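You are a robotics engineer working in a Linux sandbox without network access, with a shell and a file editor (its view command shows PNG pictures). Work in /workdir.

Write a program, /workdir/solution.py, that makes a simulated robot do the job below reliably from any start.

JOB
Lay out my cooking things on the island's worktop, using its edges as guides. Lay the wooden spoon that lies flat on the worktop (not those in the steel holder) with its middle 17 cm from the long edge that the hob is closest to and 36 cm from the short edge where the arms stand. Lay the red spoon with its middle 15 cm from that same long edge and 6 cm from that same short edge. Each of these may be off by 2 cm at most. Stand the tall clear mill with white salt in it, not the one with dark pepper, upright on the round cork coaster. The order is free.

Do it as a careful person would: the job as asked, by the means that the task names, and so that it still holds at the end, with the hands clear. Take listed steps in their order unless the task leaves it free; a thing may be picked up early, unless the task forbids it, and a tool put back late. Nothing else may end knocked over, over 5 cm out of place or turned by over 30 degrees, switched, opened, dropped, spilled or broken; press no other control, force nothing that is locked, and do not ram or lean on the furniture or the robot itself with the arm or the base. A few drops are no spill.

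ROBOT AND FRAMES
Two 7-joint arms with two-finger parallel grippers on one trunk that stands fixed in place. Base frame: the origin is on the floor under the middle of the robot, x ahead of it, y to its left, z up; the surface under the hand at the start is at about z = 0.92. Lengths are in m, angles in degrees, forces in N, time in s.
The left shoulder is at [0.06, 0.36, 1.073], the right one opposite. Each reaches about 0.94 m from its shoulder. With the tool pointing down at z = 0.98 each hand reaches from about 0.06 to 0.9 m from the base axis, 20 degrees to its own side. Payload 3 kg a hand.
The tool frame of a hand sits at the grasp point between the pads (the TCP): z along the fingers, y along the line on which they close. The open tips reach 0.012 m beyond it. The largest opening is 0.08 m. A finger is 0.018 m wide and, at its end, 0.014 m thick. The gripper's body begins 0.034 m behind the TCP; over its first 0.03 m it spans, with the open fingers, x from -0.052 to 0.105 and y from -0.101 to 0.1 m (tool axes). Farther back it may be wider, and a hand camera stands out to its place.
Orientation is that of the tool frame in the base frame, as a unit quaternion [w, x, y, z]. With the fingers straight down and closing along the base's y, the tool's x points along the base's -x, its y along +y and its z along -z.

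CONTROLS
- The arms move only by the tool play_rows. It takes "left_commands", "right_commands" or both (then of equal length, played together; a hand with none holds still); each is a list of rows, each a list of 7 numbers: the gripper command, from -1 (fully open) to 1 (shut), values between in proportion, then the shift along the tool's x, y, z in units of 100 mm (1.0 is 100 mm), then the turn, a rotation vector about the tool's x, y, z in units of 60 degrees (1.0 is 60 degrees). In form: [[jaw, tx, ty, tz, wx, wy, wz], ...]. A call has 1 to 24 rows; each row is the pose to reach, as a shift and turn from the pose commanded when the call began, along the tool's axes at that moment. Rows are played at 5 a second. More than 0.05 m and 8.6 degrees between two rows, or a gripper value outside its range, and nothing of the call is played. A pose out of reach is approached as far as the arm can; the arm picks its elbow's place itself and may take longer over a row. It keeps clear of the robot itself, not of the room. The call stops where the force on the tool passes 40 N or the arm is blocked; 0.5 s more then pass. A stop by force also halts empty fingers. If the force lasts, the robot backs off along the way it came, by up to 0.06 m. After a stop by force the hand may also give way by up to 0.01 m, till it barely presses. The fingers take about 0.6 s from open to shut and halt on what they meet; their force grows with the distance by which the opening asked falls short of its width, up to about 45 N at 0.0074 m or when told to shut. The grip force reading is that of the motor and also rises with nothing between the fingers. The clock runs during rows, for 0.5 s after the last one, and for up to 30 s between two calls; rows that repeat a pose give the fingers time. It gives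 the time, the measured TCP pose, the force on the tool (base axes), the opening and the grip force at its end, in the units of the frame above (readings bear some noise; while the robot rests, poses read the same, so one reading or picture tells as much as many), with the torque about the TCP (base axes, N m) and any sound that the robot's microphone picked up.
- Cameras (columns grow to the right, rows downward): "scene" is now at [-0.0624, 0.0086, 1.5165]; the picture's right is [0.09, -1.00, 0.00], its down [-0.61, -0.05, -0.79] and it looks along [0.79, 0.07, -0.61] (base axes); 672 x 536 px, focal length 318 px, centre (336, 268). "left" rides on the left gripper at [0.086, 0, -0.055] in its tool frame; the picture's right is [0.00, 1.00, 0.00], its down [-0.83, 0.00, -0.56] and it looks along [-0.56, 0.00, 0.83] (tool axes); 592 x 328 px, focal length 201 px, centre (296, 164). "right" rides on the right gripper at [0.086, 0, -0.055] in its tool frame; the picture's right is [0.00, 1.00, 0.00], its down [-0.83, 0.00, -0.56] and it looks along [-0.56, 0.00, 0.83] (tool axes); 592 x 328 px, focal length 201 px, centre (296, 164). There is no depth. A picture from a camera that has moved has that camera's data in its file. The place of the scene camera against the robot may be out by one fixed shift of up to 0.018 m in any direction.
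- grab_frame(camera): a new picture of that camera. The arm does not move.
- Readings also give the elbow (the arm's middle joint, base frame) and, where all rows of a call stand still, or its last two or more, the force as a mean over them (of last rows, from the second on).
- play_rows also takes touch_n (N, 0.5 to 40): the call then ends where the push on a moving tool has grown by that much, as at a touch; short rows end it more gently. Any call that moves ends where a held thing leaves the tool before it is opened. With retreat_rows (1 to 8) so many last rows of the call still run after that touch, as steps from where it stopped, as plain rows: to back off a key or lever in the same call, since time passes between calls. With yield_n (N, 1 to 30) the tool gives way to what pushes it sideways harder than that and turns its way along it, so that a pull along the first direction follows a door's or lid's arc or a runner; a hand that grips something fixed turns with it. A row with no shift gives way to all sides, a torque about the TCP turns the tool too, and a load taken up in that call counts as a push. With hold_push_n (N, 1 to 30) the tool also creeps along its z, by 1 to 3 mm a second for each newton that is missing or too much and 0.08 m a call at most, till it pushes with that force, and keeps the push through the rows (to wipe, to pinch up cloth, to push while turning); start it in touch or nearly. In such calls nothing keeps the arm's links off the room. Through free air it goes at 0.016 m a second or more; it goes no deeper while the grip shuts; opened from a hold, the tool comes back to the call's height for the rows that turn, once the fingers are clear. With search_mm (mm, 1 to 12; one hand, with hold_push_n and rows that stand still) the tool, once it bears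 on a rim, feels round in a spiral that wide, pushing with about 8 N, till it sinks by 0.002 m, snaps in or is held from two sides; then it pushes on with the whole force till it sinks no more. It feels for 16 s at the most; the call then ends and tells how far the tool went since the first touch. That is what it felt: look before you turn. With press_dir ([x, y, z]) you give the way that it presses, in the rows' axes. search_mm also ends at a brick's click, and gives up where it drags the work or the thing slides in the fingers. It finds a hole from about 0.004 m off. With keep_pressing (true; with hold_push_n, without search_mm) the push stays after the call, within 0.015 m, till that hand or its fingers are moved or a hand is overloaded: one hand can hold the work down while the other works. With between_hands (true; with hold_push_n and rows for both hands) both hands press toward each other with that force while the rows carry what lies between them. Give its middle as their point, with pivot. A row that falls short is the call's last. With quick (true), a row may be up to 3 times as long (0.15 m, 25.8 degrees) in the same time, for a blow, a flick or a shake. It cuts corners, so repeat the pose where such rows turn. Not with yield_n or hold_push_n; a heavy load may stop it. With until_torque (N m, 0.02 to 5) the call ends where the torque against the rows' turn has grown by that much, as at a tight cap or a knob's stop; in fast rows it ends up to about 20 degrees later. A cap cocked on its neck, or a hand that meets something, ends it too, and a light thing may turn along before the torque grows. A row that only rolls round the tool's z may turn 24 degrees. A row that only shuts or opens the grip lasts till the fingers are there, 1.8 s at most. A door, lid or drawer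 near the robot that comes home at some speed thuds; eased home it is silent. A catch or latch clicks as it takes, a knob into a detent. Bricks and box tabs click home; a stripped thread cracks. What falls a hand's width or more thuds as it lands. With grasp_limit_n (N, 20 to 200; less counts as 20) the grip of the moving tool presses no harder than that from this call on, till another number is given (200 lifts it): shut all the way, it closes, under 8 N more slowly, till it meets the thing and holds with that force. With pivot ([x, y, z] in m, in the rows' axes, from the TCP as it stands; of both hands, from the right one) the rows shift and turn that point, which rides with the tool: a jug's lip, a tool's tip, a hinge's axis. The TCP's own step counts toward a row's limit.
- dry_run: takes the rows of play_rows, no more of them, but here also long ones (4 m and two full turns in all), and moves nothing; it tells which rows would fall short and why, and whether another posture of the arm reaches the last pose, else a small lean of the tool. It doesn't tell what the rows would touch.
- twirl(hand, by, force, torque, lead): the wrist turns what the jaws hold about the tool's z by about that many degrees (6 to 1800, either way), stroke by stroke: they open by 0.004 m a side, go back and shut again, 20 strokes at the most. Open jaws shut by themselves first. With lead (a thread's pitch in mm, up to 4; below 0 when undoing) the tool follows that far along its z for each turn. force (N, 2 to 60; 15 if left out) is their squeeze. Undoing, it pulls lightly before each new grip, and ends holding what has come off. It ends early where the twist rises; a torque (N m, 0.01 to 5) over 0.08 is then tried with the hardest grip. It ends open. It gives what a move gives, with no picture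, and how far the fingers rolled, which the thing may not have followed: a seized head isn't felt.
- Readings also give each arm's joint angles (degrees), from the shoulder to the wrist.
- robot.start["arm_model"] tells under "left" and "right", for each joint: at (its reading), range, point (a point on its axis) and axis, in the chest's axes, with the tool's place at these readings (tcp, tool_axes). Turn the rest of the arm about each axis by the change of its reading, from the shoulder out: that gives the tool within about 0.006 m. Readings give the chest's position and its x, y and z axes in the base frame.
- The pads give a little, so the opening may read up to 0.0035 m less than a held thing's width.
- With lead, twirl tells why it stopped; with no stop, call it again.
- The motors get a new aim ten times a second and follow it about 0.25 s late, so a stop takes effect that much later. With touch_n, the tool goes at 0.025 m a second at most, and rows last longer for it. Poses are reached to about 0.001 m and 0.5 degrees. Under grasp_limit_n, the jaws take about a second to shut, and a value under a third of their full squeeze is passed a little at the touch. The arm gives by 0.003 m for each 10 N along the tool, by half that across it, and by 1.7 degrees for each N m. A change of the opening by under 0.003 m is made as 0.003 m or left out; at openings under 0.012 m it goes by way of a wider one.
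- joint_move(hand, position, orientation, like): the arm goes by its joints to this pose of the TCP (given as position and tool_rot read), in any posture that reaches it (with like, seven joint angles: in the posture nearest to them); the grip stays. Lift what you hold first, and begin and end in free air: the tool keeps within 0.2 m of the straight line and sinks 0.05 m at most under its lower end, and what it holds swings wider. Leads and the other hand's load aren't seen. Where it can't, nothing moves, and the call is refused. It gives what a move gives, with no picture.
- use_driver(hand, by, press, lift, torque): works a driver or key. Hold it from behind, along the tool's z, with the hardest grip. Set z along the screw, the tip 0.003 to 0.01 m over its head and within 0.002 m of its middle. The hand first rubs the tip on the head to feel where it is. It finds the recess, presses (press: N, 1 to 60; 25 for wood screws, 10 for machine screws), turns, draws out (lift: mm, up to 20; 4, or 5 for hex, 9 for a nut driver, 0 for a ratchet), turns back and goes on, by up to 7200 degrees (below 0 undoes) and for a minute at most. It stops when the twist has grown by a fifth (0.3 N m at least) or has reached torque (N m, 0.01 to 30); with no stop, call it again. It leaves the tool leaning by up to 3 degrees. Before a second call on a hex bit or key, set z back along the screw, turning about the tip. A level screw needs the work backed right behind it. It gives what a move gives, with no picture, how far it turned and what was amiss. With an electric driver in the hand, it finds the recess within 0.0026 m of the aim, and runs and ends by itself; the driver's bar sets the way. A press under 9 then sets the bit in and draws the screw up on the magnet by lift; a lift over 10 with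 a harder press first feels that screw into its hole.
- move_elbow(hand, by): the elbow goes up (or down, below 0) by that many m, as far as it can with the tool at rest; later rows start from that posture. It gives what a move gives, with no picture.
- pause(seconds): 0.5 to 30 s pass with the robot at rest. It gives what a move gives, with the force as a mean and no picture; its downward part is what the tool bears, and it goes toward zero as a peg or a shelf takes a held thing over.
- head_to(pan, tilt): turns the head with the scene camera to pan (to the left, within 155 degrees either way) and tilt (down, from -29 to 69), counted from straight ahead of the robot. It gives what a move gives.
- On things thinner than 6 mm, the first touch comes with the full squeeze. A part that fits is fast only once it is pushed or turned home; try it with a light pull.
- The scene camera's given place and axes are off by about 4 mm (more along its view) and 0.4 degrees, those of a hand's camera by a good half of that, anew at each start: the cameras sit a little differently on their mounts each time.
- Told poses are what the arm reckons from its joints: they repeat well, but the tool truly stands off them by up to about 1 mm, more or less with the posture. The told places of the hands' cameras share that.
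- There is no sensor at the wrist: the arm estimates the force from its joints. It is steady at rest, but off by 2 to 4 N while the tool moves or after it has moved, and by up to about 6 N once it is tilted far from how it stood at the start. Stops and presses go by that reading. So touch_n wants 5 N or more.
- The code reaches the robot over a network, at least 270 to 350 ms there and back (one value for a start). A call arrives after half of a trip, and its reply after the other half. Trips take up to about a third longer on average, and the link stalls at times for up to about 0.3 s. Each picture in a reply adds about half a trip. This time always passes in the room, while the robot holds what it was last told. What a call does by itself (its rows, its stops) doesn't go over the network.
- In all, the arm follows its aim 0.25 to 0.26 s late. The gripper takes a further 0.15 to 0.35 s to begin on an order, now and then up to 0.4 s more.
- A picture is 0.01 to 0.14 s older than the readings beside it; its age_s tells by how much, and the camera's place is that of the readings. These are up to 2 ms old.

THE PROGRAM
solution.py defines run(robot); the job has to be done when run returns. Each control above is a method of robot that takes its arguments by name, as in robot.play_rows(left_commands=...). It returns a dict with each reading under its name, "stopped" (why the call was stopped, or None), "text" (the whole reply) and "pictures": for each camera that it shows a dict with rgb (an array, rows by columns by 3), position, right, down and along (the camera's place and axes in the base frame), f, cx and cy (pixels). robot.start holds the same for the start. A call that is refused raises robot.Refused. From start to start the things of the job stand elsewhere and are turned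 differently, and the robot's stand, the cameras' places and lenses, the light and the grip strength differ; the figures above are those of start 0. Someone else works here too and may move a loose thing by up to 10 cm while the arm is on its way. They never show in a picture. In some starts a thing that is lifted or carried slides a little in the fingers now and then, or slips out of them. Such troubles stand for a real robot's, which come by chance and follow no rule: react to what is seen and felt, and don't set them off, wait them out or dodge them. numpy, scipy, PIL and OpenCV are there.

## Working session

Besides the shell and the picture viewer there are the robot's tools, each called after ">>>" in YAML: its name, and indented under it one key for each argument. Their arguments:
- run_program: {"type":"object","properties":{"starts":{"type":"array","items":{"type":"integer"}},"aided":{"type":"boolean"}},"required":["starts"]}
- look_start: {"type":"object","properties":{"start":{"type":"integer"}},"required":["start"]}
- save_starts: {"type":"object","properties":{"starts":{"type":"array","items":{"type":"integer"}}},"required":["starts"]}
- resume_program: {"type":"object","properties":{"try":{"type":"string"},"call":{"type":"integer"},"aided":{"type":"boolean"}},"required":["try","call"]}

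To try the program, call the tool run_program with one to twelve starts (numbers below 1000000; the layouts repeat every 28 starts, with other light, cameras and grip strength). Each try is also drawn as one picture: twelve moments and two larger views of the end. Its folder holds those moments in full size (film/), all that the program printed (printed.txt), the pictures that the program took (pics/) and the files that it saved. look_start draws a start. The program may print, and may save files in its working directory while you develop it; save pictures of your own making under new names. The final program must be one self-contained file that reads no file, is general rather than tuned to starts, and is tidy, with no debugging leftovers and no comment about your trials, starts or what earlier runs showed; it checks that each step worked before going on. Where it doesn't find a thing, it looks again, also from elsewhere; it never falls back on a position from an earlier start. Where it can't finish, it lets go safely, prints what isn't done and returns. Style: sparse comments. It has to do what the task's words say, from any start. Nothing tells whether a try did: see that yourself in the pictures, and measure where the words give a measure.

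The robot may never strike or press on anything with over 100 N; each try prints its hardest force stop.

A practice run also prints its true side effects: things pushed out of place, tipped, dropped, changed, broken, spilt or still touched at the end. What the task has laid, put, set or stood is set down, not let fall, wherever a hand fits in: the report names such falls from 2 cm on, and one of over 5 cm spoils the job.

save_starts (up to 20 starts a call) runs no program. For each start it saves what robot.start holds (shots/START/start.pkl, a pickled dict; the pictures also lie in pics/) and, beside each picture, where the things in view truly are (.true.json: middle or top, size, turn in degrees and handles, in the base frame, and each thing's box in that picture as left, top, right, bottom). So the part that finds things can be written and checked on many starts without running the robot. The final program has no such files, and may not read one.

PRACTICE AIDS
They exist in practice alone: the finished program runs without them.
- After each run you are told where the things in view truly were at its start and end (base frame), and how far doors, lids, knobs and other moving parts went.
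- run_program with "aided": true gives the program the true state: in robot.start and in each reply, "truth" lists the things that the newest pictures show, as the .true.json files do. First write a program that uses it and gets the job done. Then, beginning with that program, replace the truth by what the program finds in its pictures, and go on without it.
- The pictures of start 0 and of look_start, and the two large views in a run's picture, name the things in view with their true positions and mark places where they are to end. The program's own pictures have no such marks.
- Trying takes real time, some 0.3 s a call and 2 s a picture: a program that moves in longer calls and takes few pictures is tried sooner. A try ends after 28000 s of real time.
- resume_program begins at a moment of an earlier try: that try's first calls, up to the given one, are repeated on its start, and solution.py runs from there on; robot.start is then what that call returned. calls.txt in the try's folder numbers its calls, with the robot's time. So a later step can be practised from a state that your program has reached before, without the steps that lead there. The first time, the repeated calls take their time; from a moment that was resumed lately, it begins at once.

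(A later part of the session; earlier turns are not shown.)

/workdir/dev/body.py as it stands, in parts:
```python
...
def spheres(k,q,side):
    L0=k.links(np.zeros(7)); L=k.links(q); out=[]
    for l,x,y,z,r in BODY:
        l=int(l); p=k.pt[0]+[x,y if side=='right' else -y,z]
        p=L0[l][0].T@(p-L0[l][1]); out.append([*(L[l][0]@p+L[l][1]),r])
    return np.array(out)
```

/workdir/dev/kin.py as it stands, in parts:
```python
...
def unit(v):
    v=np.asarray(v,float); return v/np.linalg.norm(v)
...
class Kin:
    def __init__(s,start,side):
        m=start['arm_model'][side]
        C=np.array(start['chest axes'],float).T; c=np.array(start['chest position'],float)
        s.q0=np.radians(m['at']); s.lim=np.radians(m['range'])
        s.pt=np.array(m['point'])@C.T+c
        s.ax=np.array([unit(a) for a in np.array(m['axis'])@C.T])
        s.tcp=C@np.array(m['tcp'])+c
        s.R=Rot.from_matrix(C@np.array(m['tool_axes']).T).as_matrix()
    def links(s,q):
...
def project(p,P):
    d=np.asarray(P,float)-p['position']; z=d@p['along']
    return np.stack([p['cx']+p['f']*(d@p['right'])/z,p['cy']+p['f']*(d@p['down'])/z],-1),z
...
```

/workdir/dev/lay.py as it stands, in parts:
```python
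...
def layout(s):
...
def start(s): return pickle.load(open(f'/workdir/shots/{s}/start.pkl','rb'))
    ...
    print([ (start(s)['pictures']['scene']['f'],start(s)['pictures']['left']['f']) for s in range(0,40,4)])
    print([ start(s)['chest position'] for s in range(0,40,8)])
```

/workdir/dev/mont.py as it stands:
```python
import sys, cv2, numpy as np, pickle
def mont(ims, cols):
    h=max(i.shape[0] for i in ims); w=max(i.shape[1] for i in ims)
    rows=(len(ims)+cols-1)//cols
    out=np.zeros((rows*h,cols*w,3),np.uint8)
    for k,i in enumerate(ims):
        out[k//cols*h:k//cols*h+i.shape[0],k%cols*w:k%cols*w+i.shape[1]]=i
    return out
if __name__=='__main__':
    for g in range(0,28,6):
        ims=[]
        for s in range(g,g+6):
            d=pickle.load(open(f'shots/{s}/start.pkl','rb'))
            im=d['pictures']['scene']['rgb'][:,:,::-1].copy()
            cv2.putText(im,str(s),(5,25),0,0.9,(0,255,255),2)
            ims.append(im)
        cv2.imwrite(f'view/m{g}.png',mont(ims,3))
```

View /workdir/view/a.png

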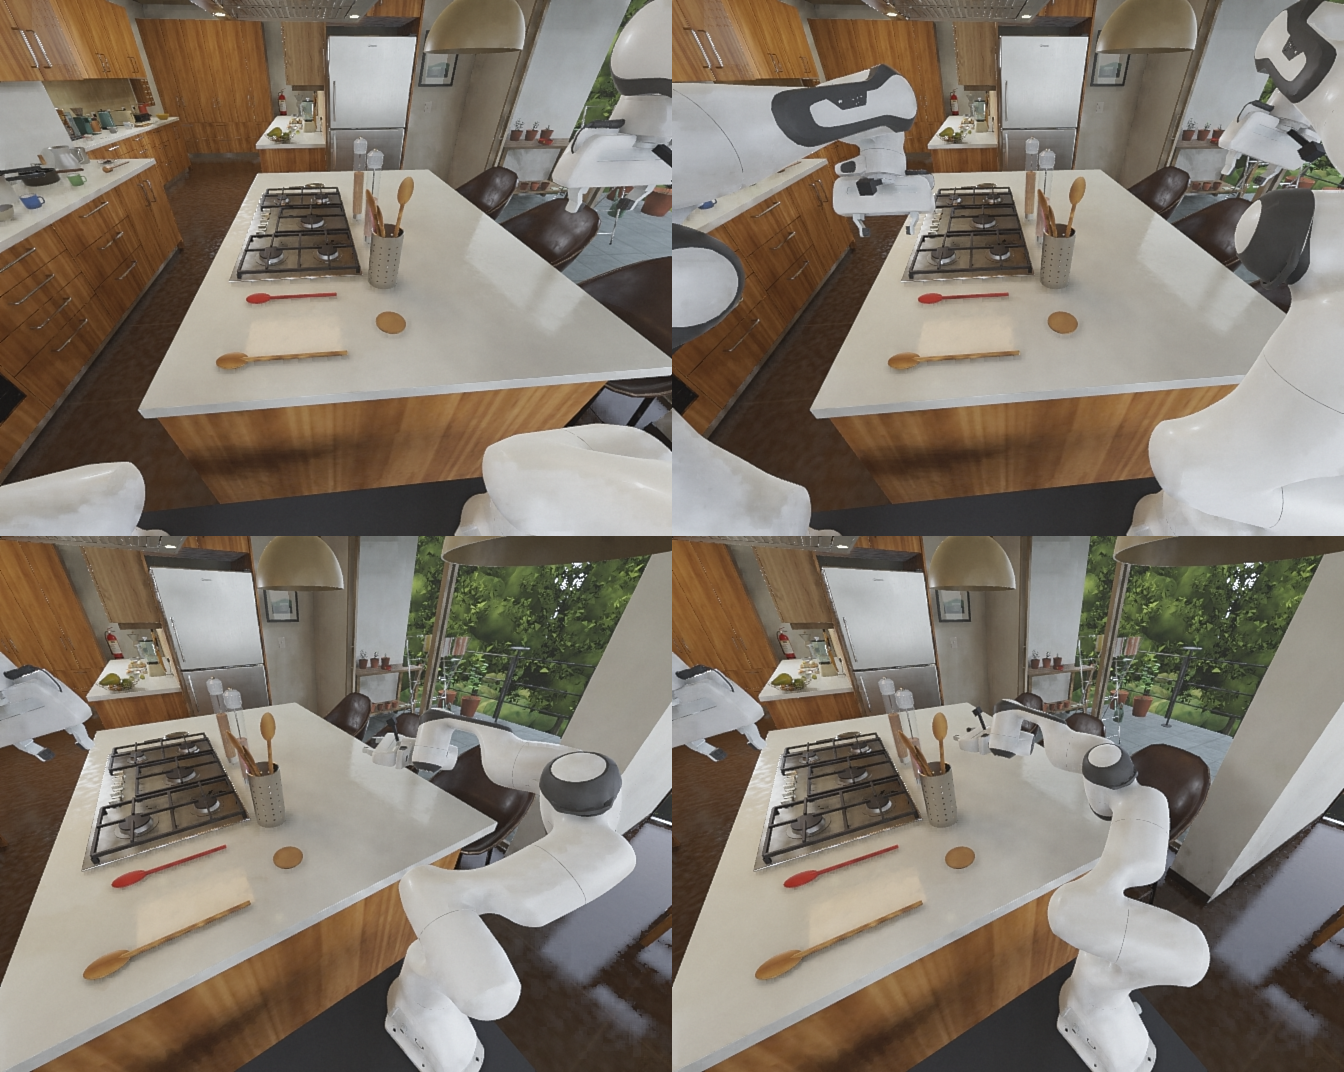

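View /workdir/view/b.png

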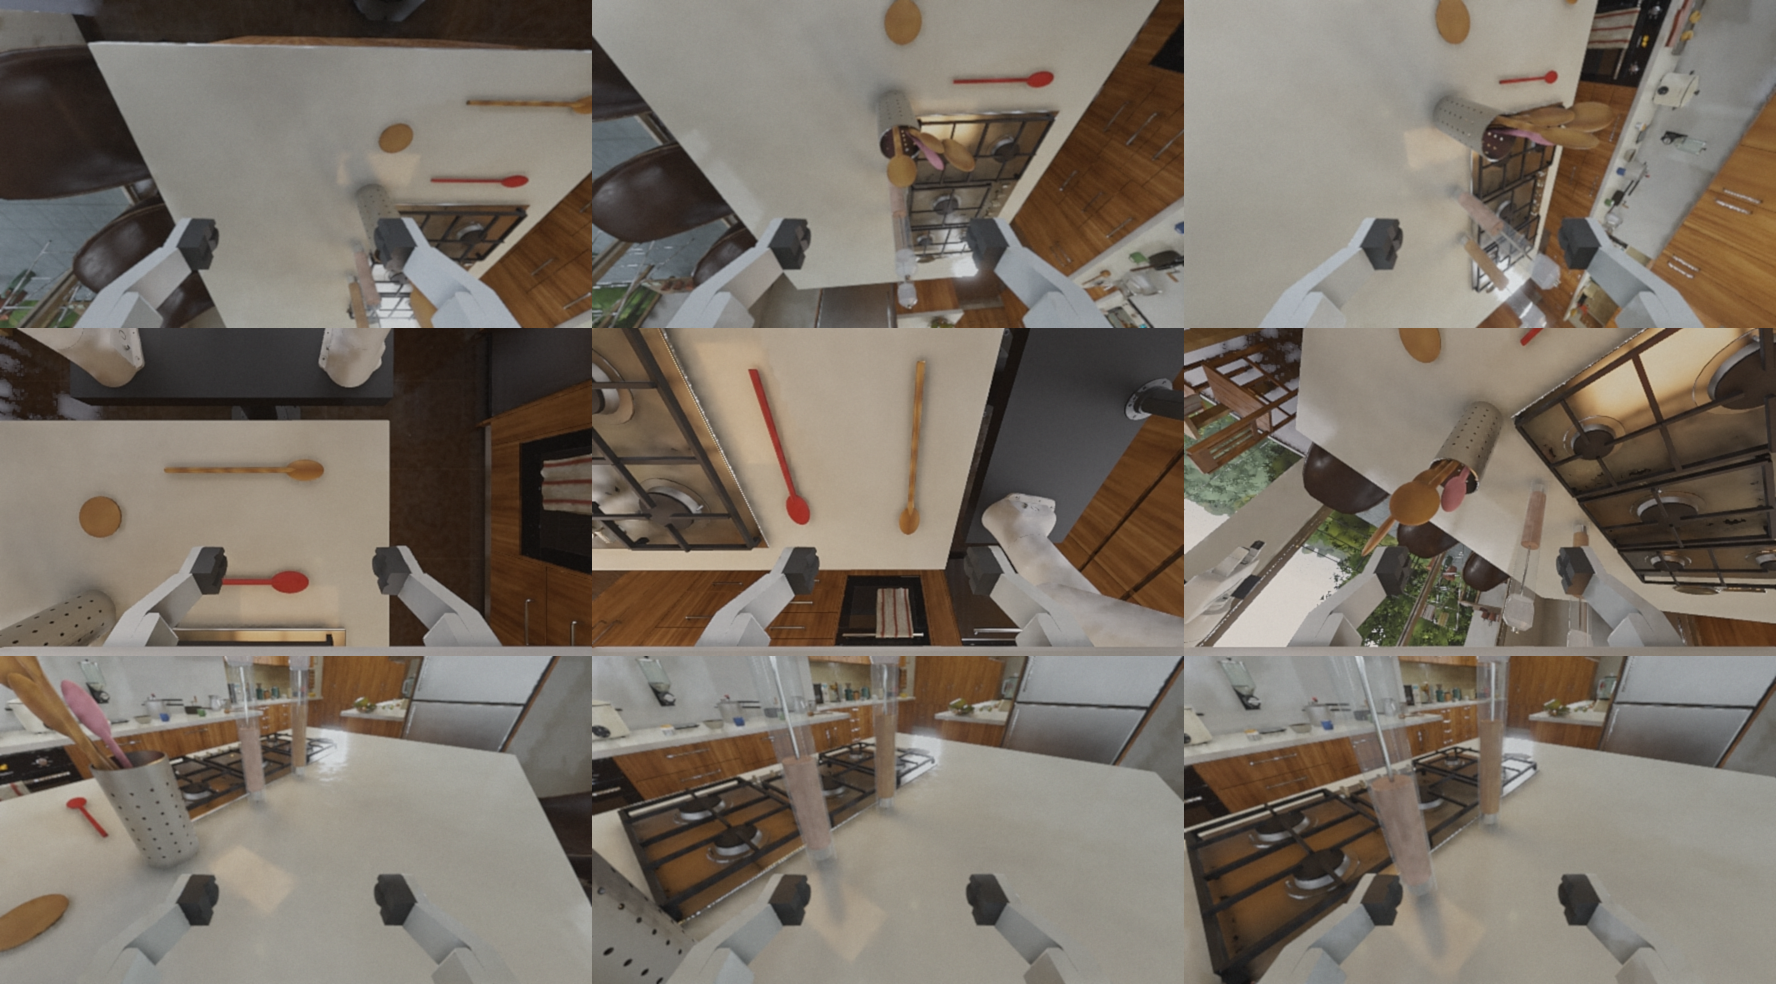

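```bash
cd /workdir; cat > dev/pic.py <<'E'
import json,cv2,numpy as np
def load(path):
    p=json.load(open(path+'.json'))
    for k in ['position','right','down','along']: p[k]=np.array(p[k])
    p['rgb']=np.ascontiguousarray(cv2.imread(path+'.png')[:,:,::-1]); return p
def ray(p,u,v):
    d=p['along']+p['right']*(u-p['cx'])/p['f']+p['down']*(v-p['cy'])/p['f']; return d/np.linalg.norm(d)
def tri(obs):
    A=np.zeros((3,3));b=np.zeros(3)
    for p,u,v in obs:
        d=ray(p,u,v); M=np.eye(3)-np.outer(d,d); A+=M; b+=M@p['position']
    x=np.linalg.solve(A,b)
    return x,[float(np.linalg.norm(np.cross(x-p['position'],ray(p,u,v))).round(3)) for p,u,v in obs]
def onz(p,u,v,z=0.92):
    d=ray(p,u,v); return p['position']+d*(z-p['position'][2])/d[2]
E
python3 - <<'E'
import sys; sys.path.insert(0,'dev')
from pic import *; from kin import *; from body import *; from lay import *
np.set_printoptions(precision=3,suppress=True)
L=lambda n: load('runs/004_start11/pics/'+n)
s7,s32,r11,r14,l27,r33,r39,r42,l18=[L(n) for n in ['007_scene','032_scene','011_right','014_right','027_left','033_right','039_right','042_right','018_left']]
print(s7['position'],s32['position'])
print('spoon1 tip',tri([(s7,409,177),(r11,310,187),(l27,181,227)]))
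print('spoon2 tip',tri([(s7,368,189),(r11,381,168),(l27,212,190)]))
print('spatula tip',tri([(r33,66,26),(r11,350,168),(l27,263,181)]))
print('pepper foot',onz(r42,307,165),onz(r39,295,150),onz(s7,357,220), tri([(r42,307,165),(s7,357,220)]))
print('hob corners',onz(s7,230,281),onz(s7,362,279),onz(s7,339,188),onz(l18,345,302))
print('table corners',onz(l18,389,93),onz(s7,139,408),onz(s7,429,170),onz(s7,259,172),onz(s32,495,825-536))
# lamp rims
for z in [1.57,1.6,1.63,1.66]:
    pts=np.array([onz(s32,u,v-536,z)[:2] for u,v in [(442,561),(470,565),(520,564),(580,559),(640,552),(670,547),(480,552),(540,546)]])
    A=np.c_[2*pts,np.ones(len(pts))]; c=np.linalg.lstsq(A,(pts**2).sum(1),rcond=None)[0]
    print(z,c[:2],np.sqrt(c[2]+c[:2]@c[:2]))
k=Kin(start(11),'right')
for q in [[2.2,-38.8,-15.3,110.8,-9.9,107,-13.7],[-16.8,7.6,-18.5,67.2,15.3,115.9,-31.2]]:
    S=spheres(k,np.radians(q),'right'); i=np.argsort(-(S[:,2]+S[:,3]))[:4]; print(S[i])
from mont import mont
ims=[]
for p in [r39,r42,r33,l27]:
    im=cv2.resize(p['rgb'][:,:,::-1],None,fx=3,fy=3,interpolation=cv2.INTER_CUBIC)
    for z in np.arange(0.92,1.32,0.02):
        for s in (-1,1):
            c=np.array([0.972,-0.242,z]); n=unit(np.cross(c-p['position'],[0,0,1]))
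            (u,v),_=project(p,c+s*0.027*n); cv2.circle(im,(int(u*3),int(v*3)),2,(0,255,0) if round(z*100)%10==0 else (0,0,255),-1)
    (u,v),_=project(p,[0.972,-0.242,1.05]); 
    ims.append(cv2.getRectSubPix(im,(400,800),(u*3,max(400,v*3))))
cv2.imwrite('view/a.png',mont(ims,4))
E
```

```text
[-0.06  -0.008  1.521] [-0.074 -0.052  1.521]
spoon1 tip (array([ 0.663, -0.266,  1.3  ]), [0.002, 0.001, 0.003])
spoon2 tip (array([ 0.649, -0.155,  1.276]), [0.003, 0.003, 0.002])
spatula tip (array([ 0.7  , -0.176,  1.224]), [0.004, 0.003, 0.003])
pepper foot [ 1.234 -0.21   0.92 ] [ 1.234 -0.205  0.92 ] [ 1.208 -0.224  0.92 ] (array([ 1.216, -0.222,  0.925]), [0.008, 0.008])
hob corners [0.746 0.302 0.92 ] [ 0.717 -0.169  0.92 ] [ 1.698 -0.179  0.92 ] [0.748 0.305 0.92 ]
table corners [0.299 0.398 0.92 ] [0.295 0.397 0.92 ] [ 2.054 -0.914  0.92 ] [2.11  0.392 0.92 ] [ 0.285 -0.892  0.92 ]
1.57 [ 0.156 -0.44 ] 0.08299652580307154
1.6 [ 0.296 -0.676] 0.133604163487869
1.63 [ 0.436 -0.913] 0.1842118011726691
1.66 [ 0.576 -1.149] 0.23481943885746653
[[ 0.344 -0.496  1.592  0.05 ]
 [ 0.344 -0.496  1.565  0.05 ]
 [ 0.275 -0.399  1.558  0.05 ]
 [ 0.267 -0.438  1.558  0.05 ]]
[[ 0.533 -0.665  1.577  0.05 ]
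 [ 0.496 -0.546  1.575  0.05 ]
 [ 0.498 -0.534  1.593  0.032]
 [ 0.476 -0.58   1.567  0.05 ]]
```

View /workdir/view/a.png

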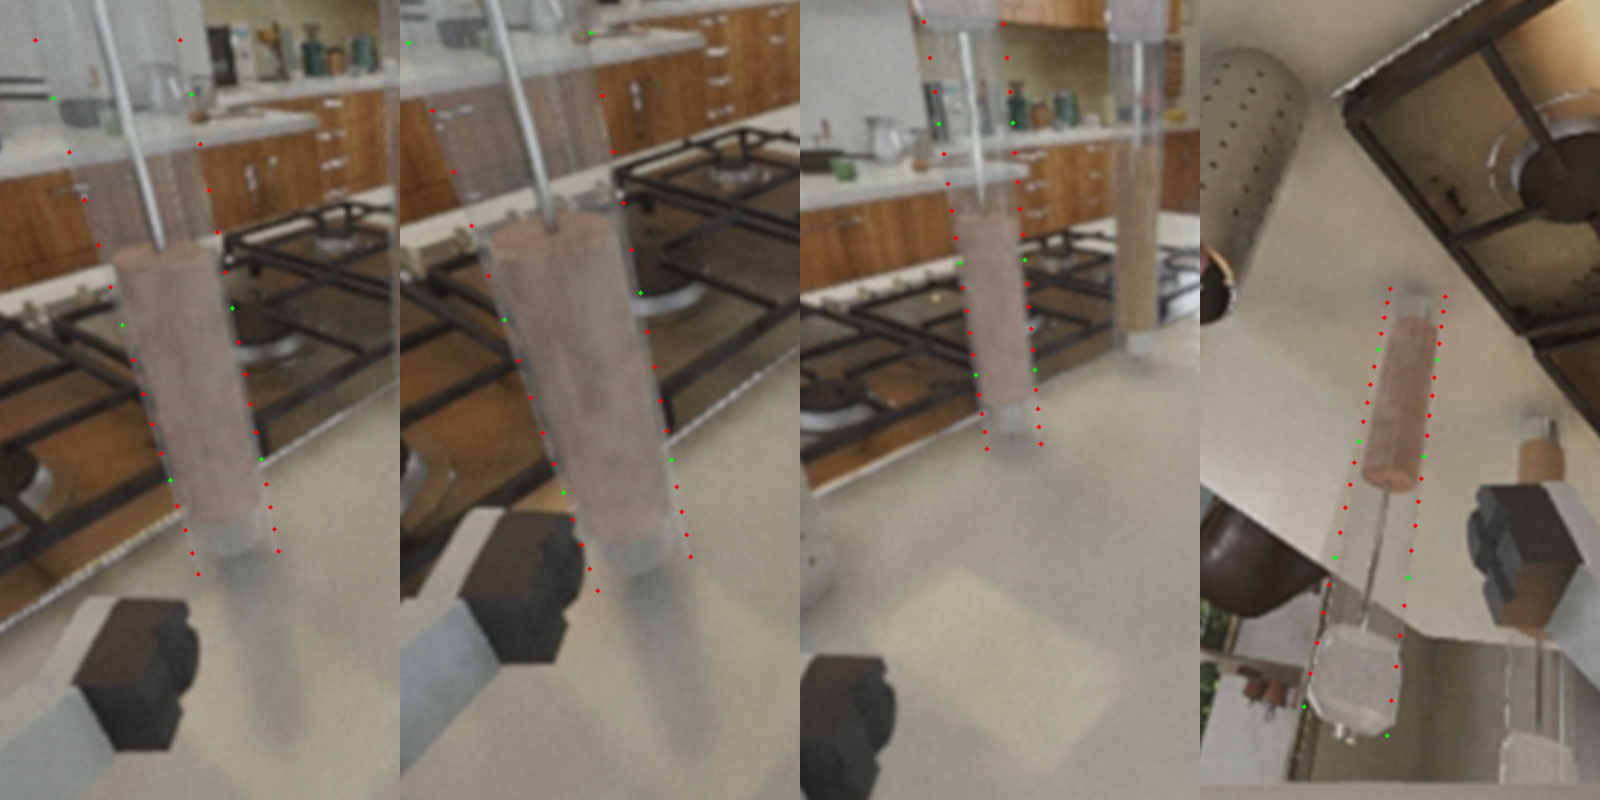

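```bash
cd /workdir; mkdir -p src; cat > src/a_base.py <<'E'
"""Lay two spoons out by the island's edges and stand the salt mill on the coaster."""
import cv2
import numpy as np
from scipy import ndimage, optimize
from scipy.spatial.transform import Rotation

TOP = 0.92
HEADROOM = 1.58  # the pendant lamps hang just above this
UP = np.array([0.0, 0.0, 1.0])

# length, middle from the long edge, middle from the short edge
SPOONS = {"wooden": (0.34, 0.17, 0.36), "red": (0.30, 0.15, 0.06)}
SPOON_Z = TOP + 0.008
COASTER_R, COASTER_H = 0.045, 0.006
HOLDER_R, HOLDER_H = 0.052, 0.20
UTENSIL_R, UTENSIL_H = 0.125, 0.40
MILL_R, MILL_H = 0.027, 0.40
SALT_R, SALT_LOW, SALT_HIGH = 0.022, 0.047, 0.21
HOB_H = 0.052
HAND_CAMERA = np.array([0.086, 0.0, -0.055])


class Trouble(Exception):
    """A step that could not be done."""


# ---------------------------------------------------------------- geometry

def unit(v):
    v = np.asarray(v, float)
    return v / np.linalg.norm(v, axis=-1, keepdims=True)


def heading(angle):
    return np.stack([np.cos(angle), np.sin(angle)], -1)


def at_height(xy, z):
    xy = np.asarray(xy, float)
    return np.concatenate([xy, np.broadcast_to(z, xy.shape[:-1])[..., None]], -1)


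def frame(z, x):
    """Tool axes (as columns) with this z and an x as near to the given one as can be."""
    z = unit(z)
    x = unit(x - z * np.sum(x * z, -1, keepdims=True))
    return np.stack([x, np.cross(z, x), z], -1)


def level_frame(yaw):
    return frame(at_height(heading(yaw), 0.0), UP)


def camera_pose(eye, target, image_up):
    """The tool pose that puts the hand's camera at eye, looking at target."""
    axes = frame(np.subtract(target, eye), np.asarray(image_up, float))
    rot = axes @ Rotation.from_rotvec([0, np.arctan2(0.561, 0.828), 0]).as_matrix()
    return np.asarray(eye) - rot @ HAND_CAMERA, rot


def turn_between(a, b):
    """The rotation vectors, in the base frame, that take the axes a to b."""
    m = b @ np.swapaxes(a, -1, -2)
    return Rotation.from_matrix(m.reshape(-1, 3, 3)).as_rotvec().reshape(m.shape[:-1])


def blend(start, end, n):
    """n poses on the straight way from start (left out) to end."""
    s = np.arange(1, n + 1)[:, None] / n
    rots = Rotation.from_rotvec(s * turn_between(start[1], end[1])).as_matrix() @ start[1]
    return list(zip(start[0] + s * (end[0] - start[0]), rots))


def segment_distance(p, a, b):
    d = b - a
    s = np.clip(np.sum((p - a) * d, -1) / max(d @ d, 1e-12), 0, 1)
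    return np.linalg.norm(p - a - s[..., None] * d, axis=-1)


# ---------------------------------------------------------------- arm model

# Chains of spheres round the right arm with all joints at zero, from its shoulder:
# link, first centre, last centre, radius, count.
SHAPE = [
    (1, (0, 0, .08), (0, 0, .19), .062, 3),
    (2, (0, 0, .22), (.06, .03, .29), .062, 3),
    (2, (.0825, .06, .316), (.0825, -.06, .316), .060, 3),
    (3, (.06, -.03, .345), (0, 0, .42), .062, 3),
    (4, (0, 0, .46), (0, .01, .5), .058, 2),
    (4, (0, .045, .53), (0, .07, .58), .047, 2),
    (4, (.017, .085, .6), (.017, .097, .71), .033, 4),
    (4, (-.017, .085, .6), (-.017, .097, .71), .033, 4),
    (4, (0, .04, .7), (0, .08, .7), .052, 2),
    (5, (0, 0, .7), (-.045, 0, .7), .052, 2),
    (5, (-.088, 0, .665), (-.088, 0, .72), .050, 3),
    (6, (-.088, 0, .76), (-.088, 0, .785), .046, 2),
    (6, (-.088, -.045, .785), (-.088, -.065, .785), .028, 2),
    (6, (-.088, -.075, .825), (-.088, .075, .825), .032, 6),
    (6, (-.088, -.082, .853), (-.088, .082, .853), .024, 7),
    (6, (-.045, 0, .84), (-.002, 0, .848), .022, 3),
    (6, (-.088, -.055, .88), (-.088, -.048, .908), .013, 3),
    (6, (-.088, .055, .88), (-.088, .048, .908), .013, 3),
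]
FINGER_SPHERES = 6
HAND_SPHERES = 22


class ArmModel:
    """Kinematics and rough shape of one arm. Joint angles are in radians, any batch shape."""

    def __init__(self, start, side):
        told = start["arm_model"][side]
        chest = np.array(start["chest axes"], float).T
        origin = np.array(start["chest position"], float)
        self.q0 = np.radians(told["at"])
        self.low, self.high = np.radians(told["range"]).T
        self.points = np.array(told["point"]) @ chest.T + origin
        self.axes = unit(np.array(told["axis"]) @ chest.T)
        self.cross = np.array([np.cross(np.eye(3), a) for a in self.axes])
        self.tcp = chest @ told["tcp"] + origin
        self.tool = Rotation.from_matrix(chest @ np.array(told["tool_axes"]).T).as_matrix()
        self.shoulder = self.points[0]
        self.sign = 1.0 if side == "left" else -1.0
        zero = self.links(np.zeros(7))
        self.shape = []
        for link, first, last, _, count in SHAPE:
            centres = self.shoulder + np.linspace(first, last, count) * [1, -self.sign, 1]
            self.shape.append((link, (centres - zero[link][1]) @ zero[link][0]))
        self.radii = np.concatenate([[r] * count for *_, r, count in SHAPE])

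    def links(self, q):
        rot, shift, out = np.eye(3), np.zeros(3), []
        for i, (k, point) in enumerate(zip(self.cross, self.points)):
            angle = (q[..., i] - self.q0[i])[..., None, None]
            turn = np.eye(3) + np.sin(angle) * k + (1 - np.cos(angle)) * (k @ k)
            shift = shift + (rot @ (point - turn @ point)[..., None])[..., 0]
            rot = rot @ turn
            out.append((rot, shift))
        return out

    def pose(self, q):
        rot, shift = self.links(q)[-1]
        return rot @ self.tcp + shift, rot @ self.tool

    def spheres(self, q):
        links = self.links(q)
        return np.concatenate([c @ np.swapaxes(links[i][0], -1, -2) + links[i][1][..., None, :]
                               for i, c in self.shape], -2)

    def solve(self, q, position, rot, rounds):
        """Least joint motion from q to the pose, as the arm does it; also gives the miss."""
        for left in range(rounds, -1, -1):
            links = self.links(q)
            tip = links[-1][0] @ self.tcp + links[-1][1]
            miss = np.concatenate([position - tip, 0.3 * turn_between(links[-1][0] @ self.tool, rot)], -1)
            if not left:
                return q, np.linalg.norm(miss, axis=-1)
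            axes = np.stack([r @ a for (r, _), a in zip(links, self.axes)], -2)
            points = np.stack([r @ p + t for (r, t), p in zip(links, self.points)], -2)
            jac = np.concatenate([np.cross(axes, tip[..., None, :] - points), 0.3 * axes], -1)
            square = np.swapaxes(jac, -1, -2) @ jac + 1e-4 * np.eye(6)
            step = (jac @ np.linalg.solve(square, miss[..., None]))[..., 0]
            step *= 0.3 / np.maximum(0.3, np.abs(step).max(-1, keepdims=True))
            q = np.clip(q + step, self.low + 0.04, self.high - 0.04)

    def follow(self, q, positions, rots):
        """Postures along paths of poses (the axis before the last counts the steps) and the worst miss."""
        out, worst = [], 0.0
        for i in range(positions.shape[-2]):
            q, miss = self.solve(q, positions[..., i, :], rots[..., i, :, :], 3)
            out.append(q)
            worst = np.maximum(worst, miss)
        return np.stack(out, -2), worst

    def slack(self, q):
        return np.minimum(q - self.low, self.high - q).min(-1)
E
cat > dev/feas.py <<'E'
import sys,time; sys.path.insert(0,'dev')
exec(open('src/a_base.py').read())
from lay import *
np.set_printoptions(precision=3,suppress=True,linewidth=200)
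A=ArmModel(start(0),'right')
rng=np.random.default_rng(0)
def clear(q,H,sh):
    c=A.spheres(q); r=A.radii
    d=np.linalg.norm(c[...,:2]-H,axis=-1); z=c[...,2]-TOP
    def cone(d,z):
        p=np.stack([d,z],-1)
        a=np.array([[HOLDER_R,0],[HOLDER_R,HOLDER_H],[UTENSIL_R,UTENSIL_H],[0,UTENSIL_H]])
        e=np.min([segment_distance(p,a[i],a[i+1]) for i in range(3)],0)
        ins=(z<UTENSIL_H)&(d<np.interp(z,a[:3,1],a[:3,0]))
        return np.where(ins,-e,e)
    o=cone(d,z)
    o=np.minimum(o,z)
    return (o-r).min(-1)
for s in range(28):
    t=layout(s); m=t['salt mill'][:2]; H=t['utensil holder'][:2]
    N=1500
    yaw=rng.uniform(-0.5,1.7,N); zg=rng.choice([1.05,1.10,1.14],N)
    R=level_frame(yaw); p=at_height(m-0.002*heading(yaw),zg)
    q=np.radians([-40,60,60,60,40,20,70])+rng.normal(0,1,(N,7))*np.radians([25,20,50,20,60,20,40])
    t0=time.time(); q,miss=A.solve(np.clip(q,A.low,A.high),p,R,30)
    c=np.where(miss<0.001,clear(q,H,t['shift']),-1)
    o=f'{s} '
    for z in [1.05,1.10,1.14]:
        cc=np.where(zg==z,c,-1); i=cc.argmax(); o+=f'| {cc[i]:.3f} yaw {np.degrees(yaw[i]):.0f} '
    print(o,np.degrees(q[c.argmax()]).round(),'%.1f'%(time.time()-t0))
E
python3 dev/feas.py
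```

```text
0 | 0.080 yaw 40 | 0.130 yaw 69 | 0.119 yaw 70  [-26.  59.  17.  50.  78.  82.  72.] 0.2
1 | 0.080 yaw 42 | 0.078 yaw 51 | 0.063 yaw 52  [-22.  66.  39.  51.  77.  37.  61.] 0.3
2 | 0.080 yaw 47 | 0.126 yaw 83 | 0.112 yaw 84  [-26.  61.  10.  46.  78. 102.  73.] 0.3
3 | 0.080 yaw 61 | 0.093 yaw 67 | 0.081 yaw 68  [-22.  67.  13.  36.  80.  82.  78.] 0.2
4 | 0.080 yaw 39 | 0.126 yaw 81 | 0.114 yaw 82  [-14.  64. -19.  42. 103. 108.  75.] 0.2
5 | -0.000 yaw 89 | -0.000 yaw 89 | -0.010 yaw 88  [-24.  86.  84.  34.   7.  80.  90.] 0.2
6 | 0.080 yaw 34 | 0.122 yaw 56 | 0.109 yaw 56  [-18.  67.  28.  39.  71.  58.  76.] 0.2
7 | 0.080 yaw 24 | 0.095 yaw 32 | 0.076 yaw 35  [-11.  72.  40.  33.  70.  23.  71.] 0.2
8 | 0.022 yaw 68 | 0.022 yaw 68 | 0.011 yaw 67  [-22.  87.  87.  27.   4.  63.  91.] 0.2
9 | 0.014 yaw 75 | 0.013 yaw 74 | 0.004 yaw 74  [-20.  86.  73.  31.  19.  66.  84.] 0.2
10 | 0.058 yaw 87 | 0.058 yaw 87 | 0.047 yaw 87  [-63.  49.  60.  95.  49.  79.  64.] 0.2
11 | 0.017 yaw 55 | -0.001 yaw 54 | -0.021 yaw 53  [-15.  91.  86.  27.   5.  43.  87.] 0.3
12 | -0.014 yaw 72 | -0.014 yaw 72 | -0.023 yaw 71  [-19.  85.  80.  31.  11.  60.  89.] 0.3
13 | 0.063 yaw 86 | 0.064 yaw 86 | 0.052 yaw 86  [-61.  68.  76.  88.  29.  66.  76.] 0.2
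14 | 0.064 yaw 84 | 0.065 yaw 85 | 0.053 yaw 85  [-24.  75.  28.  25.  62.  97.  83.] 0.3
15 | 0.069 yaw 82 | 0.070 yaw 84 | 0.058 yaw 84  [-27.  76.  51.  31.  41.  88.  84.] 0.3
16 | 0.077 yaw 77 | 0.077 yaw 76 | 0.065 yaw 76  [-20.  75.  30.  33.  62.  81.  77.] 0.3
17 | 0.038 yaw 72 | 0.038 yaw 72 | 0.027 yaw 71  [-26.  81.  63.  26.  29.  75.  87.] 0.2
18 | 0.080 yaw 44 | 0.096 yaw 57 | 0.083 yaw 57  [-21.  72.  38.  34.  59.  58.  79.] 0.2
19 | 0.021 yaw 81 | 0.021 yaw 81 | 0.010 yaw 80  [-16.  87.  86.  28.   4.  68.  91.] 0.2
20 | 0.080 yaw 49 | 0.126 yaw 87 | 0.117 yaw 91  [-39.  64.  44.  53.  50.  91.  75.] 0.2
21 | 0.080 yaw 44 | 0.122 yaw 70 | 0.111 yaw 75  [-41.  67.  52.  53.  46.  71.  77.] 0.2
22 | 0.080 yaw 36 | 0.126 yaw 69 | 0.115 yaw 69  [-25.  64.   7.  41.  84.  89.  76.] 0.2
23 | 0.065 yaw 28 | 0.049 yaw 33 | 0.025 yaw 33  [-13.  74.  33.  32.  82.  26.  64.] 0.2
24 | 0.067 yaw 81 | 0.068 yaw 82 | 0.056 yaw 82  [-28.  71.  29.  33.  61.  94.  80.] 0.2
25 | 0.069 yaw 70 | 0.069 yaw 70 | 0.058 yaw 71  [-31.  77.  60.  37.  34.  69.  84.] 0.3
26 | 0.080 yaw 48 | 0.114 yaw 82 | 0.101 yaw 85  [-38.  68.  44.  46.  49.  89.  78.] 0.2
27 | 0.080 yaw 31 | 0.130 yaw 39 | 0.134 yaw 50  [-14.  55.  -5.  50. 100.  68.  74.] 0.2
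```

```bash
cd /workdir; cat > dev/truegeo.py <<'E'
import numpy as np
def utensil_spheres(sh):
    out=[]
    for c,t,r in [((0.675,-0.258,1.117),(0.663,-0.266,1.308),0.024),((0.695,-0.216,1.104),(0.649,-0.155,1.282),0.028),((0.692,-0.235,1.08),(0.657,-0.195,1.236),0.017),((0.719,-0.213,1.077),(0.70,-0.176,1.226),0.018)]:
        c=np.array(c);t=np.array(t);L=np.linalg.norm(t-c);u=(t-c)/L
        for s in np.arange(0,L-0.06,0.012): out.append([*(c+u*s),0.008])
        for s in np.linspace(L-0.075+r,L-r,3): out.append([*(c+u*s),r])
    out=np.array(out); out[:,:2]+=sh; return out
E
cat > dev/feas.py <<'E'
import sys,time; sys.path.insert(0,'dev')
exec(open('src/a_base.py').read())
from lay import *; from truegeo import *
np.set_printoptions(precision=3,suppress=True,linewidth=200)
A=ArmModel(start(0),'right')
rng=np.random.default_rng(0)
def clear(q,H,sh):
    c=A.spheres(q); r=A.radii
    d=np.linalg.norm(c[...,:2]-H,axis=-1)-HOLDER_R; z=c[...,2]-TOP
    e=z-HOLDER_H
    o=np.hypot(np.maximum(d,0),np.maximum(e,0))+np.minimum(np.maximum(d,e),0)
    o=np.minimum(o,z)
    for u in utensil_spheres(sh): o=np.minimum(o,np.linalg.norm(c-u[:3],axis=-1)-u[3])
    return (o-r)
for s in [5,8,9,11,12,19,17,1,7,23,10]:
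    t=layout(s); m=t['salt mill'][:2]; H=t['utensil holder'][:2]
    N=6000; Z=[1.02,1.08,1.14,1.17,1.19,1.21]
    yaw=rng.uniform(0,1.7,N); zg=rng.choice(Z,N)
    R=level_frame(yaw); p=at_height(m-0.002*heading(yaw),zg)
    q=np.radians([-40,60,60,60,40,20,70])+rng.normal(0,1,(N,7))*np.radians([25,20,50,20,60,20,40])
    t0=time.time(); q,miss=A.solve(np.clip(q,A.low,A.high),p,R,30)
    C=clear(q,H,t['shift']); c=np.where(miss<0.001,C.min(-1),-1)
    o=f'{s} '
    for z in Z:
        cc=np.where(zg==z,c,-1); i=cc.argmax(); o+=f'| {cc[i]:.3f} y{np.degrees(yaw[i]):.0f} s{C[i].argmin()} '
    print(o,np.degrees(q[c.argmax()]).round())
print([(i,s[0],s[1]) for i,s in zip(np.cumsum([0]+[s[-1] for s in SHAPE]).tolist(),SHAPE)])
E
python3 dev/feas.py
```

```text
5 | -0.000 y89 s41 | 0.000 y90 s41 | 0.007 y89 s41 | 0.031 y88 s41 | 0.049 y87 s41 | 0.066 y87 s35  [-19.  74.  70.  26.  24.  81.  96.]
8 | 0.021 y67 s41 | 0.022 y68 s41 | 0.025 y67 s41 | 0.042 y66 s41 | 0.058 y65 s41 | 0.075 y64 s35  [-22.  78.  85.  28.   5.  58.  99.]
9 | 0.014 y75 s41 | 0.015 y75 s41 | 0.018 y74 s41 | 0.038 y73 s41 | 0.054 y73 s41 | 0.072 y71 s41  [-15.  69.  49.  27.  44.  66.  92.]
11 | 0.028 y54 s26 | 0.031 y55 s26 | 0.028 y53 s26 | 0.032 y51 s16 | 0.028 y49 s17 | 0.019 y47 s17  [-11.  70.  47.  31.  49.  40.  87.]
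12 | -0.014 y72 s35 | -0.013 y72 s35 | -0.006 y71 s35 | 0.020 y70 s35 | 0.039 y69 s35 | 0.045 y67 s17  [-10.  63.  28.  33.  67.  62.  88.]
19 | 0.020 y80 s41 | 0.021 y81 s41 | 0.024 y80 s41 | 0.041 y79 s35 | 0.055 y78 s35 | 0.071 y77 s35  [-13.  73.  64.  27.  29.  66.  95.]
17 | 0.037 y71 s53 | 0.038 y72 s53 | 0.041 y72 s53 | 0.058 y71 s53 | 0.073 y70 s53 | 0.079 y69 s41  [-27.  80.  91.  27.   0.  70. 100.]
1 | 0.050 y32 s28 | 0.099 y51 s35 | 0.100 y51 s35 | 0.107 y50 s35 | 0.112 y49 s16 | 0.105 y47 s16  [-22.  70.  55.  33.  40.  44.  90.]
7 | 0.050 y35 s30 | 0.110 y32 s30 | 0.108 y30 s26 | 0.101 y27 s26 | 0.090 y25 s8 | -1.000 y17 s17  [  2.  68.  -5.  34. 114.  34.  68.]
23 | 0.050 y31 s30 | 0.075 y32 s26 | 0.074 y32 s26 | 0.069 y30 s26 | 0.048 y25 s17 | -1.000 y84 s8  [ -5.  73.   2.  27. 101.  37.  74.]
10 | 0.050 y81 s28 | 0.058 y87 s56 | 0.061 y87 s56 | 0.074 y87 s53 | 0.082 y96 s56 | 0.074 y97 s53  [-49.  40.  42.  80.  59. 100.  70.]
[(0, 1, (0, 0, 0.08)), (3, 2, (0, 0, 0.22)), (6, 2, (0.0825, 0.06, 0.316)), (9, 3, (0.06, -0.03, 0.345)), (12, 4, (0, 0, 0.46)), (14, 4, (0, 0.045, 0.53)), (16, 4, (0.017, 0.085, 0.6)), (20, 4, (-0.017, 0.085, 0.6)), (24, 4, (0, 0.04, 0.7)), (26, 5, (0, 0, 0.7)), (28, 5, (-0.088, 0, 0.665)), (31, 6, (-0.088, 0, 0.76)), (33, 6, (-0.088, -0.045, 0.785)), (35, 6, (-0.088, -0.075, 0.825)), (41, 6, (-0.088, -0.082, 0.853)), (48, 6, (-0.045, 0, 0.84)), (51, 6, (-0.088, -0.055, 0.88)), (54, 6, (-0.088, 0.055, 0.88))]
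```

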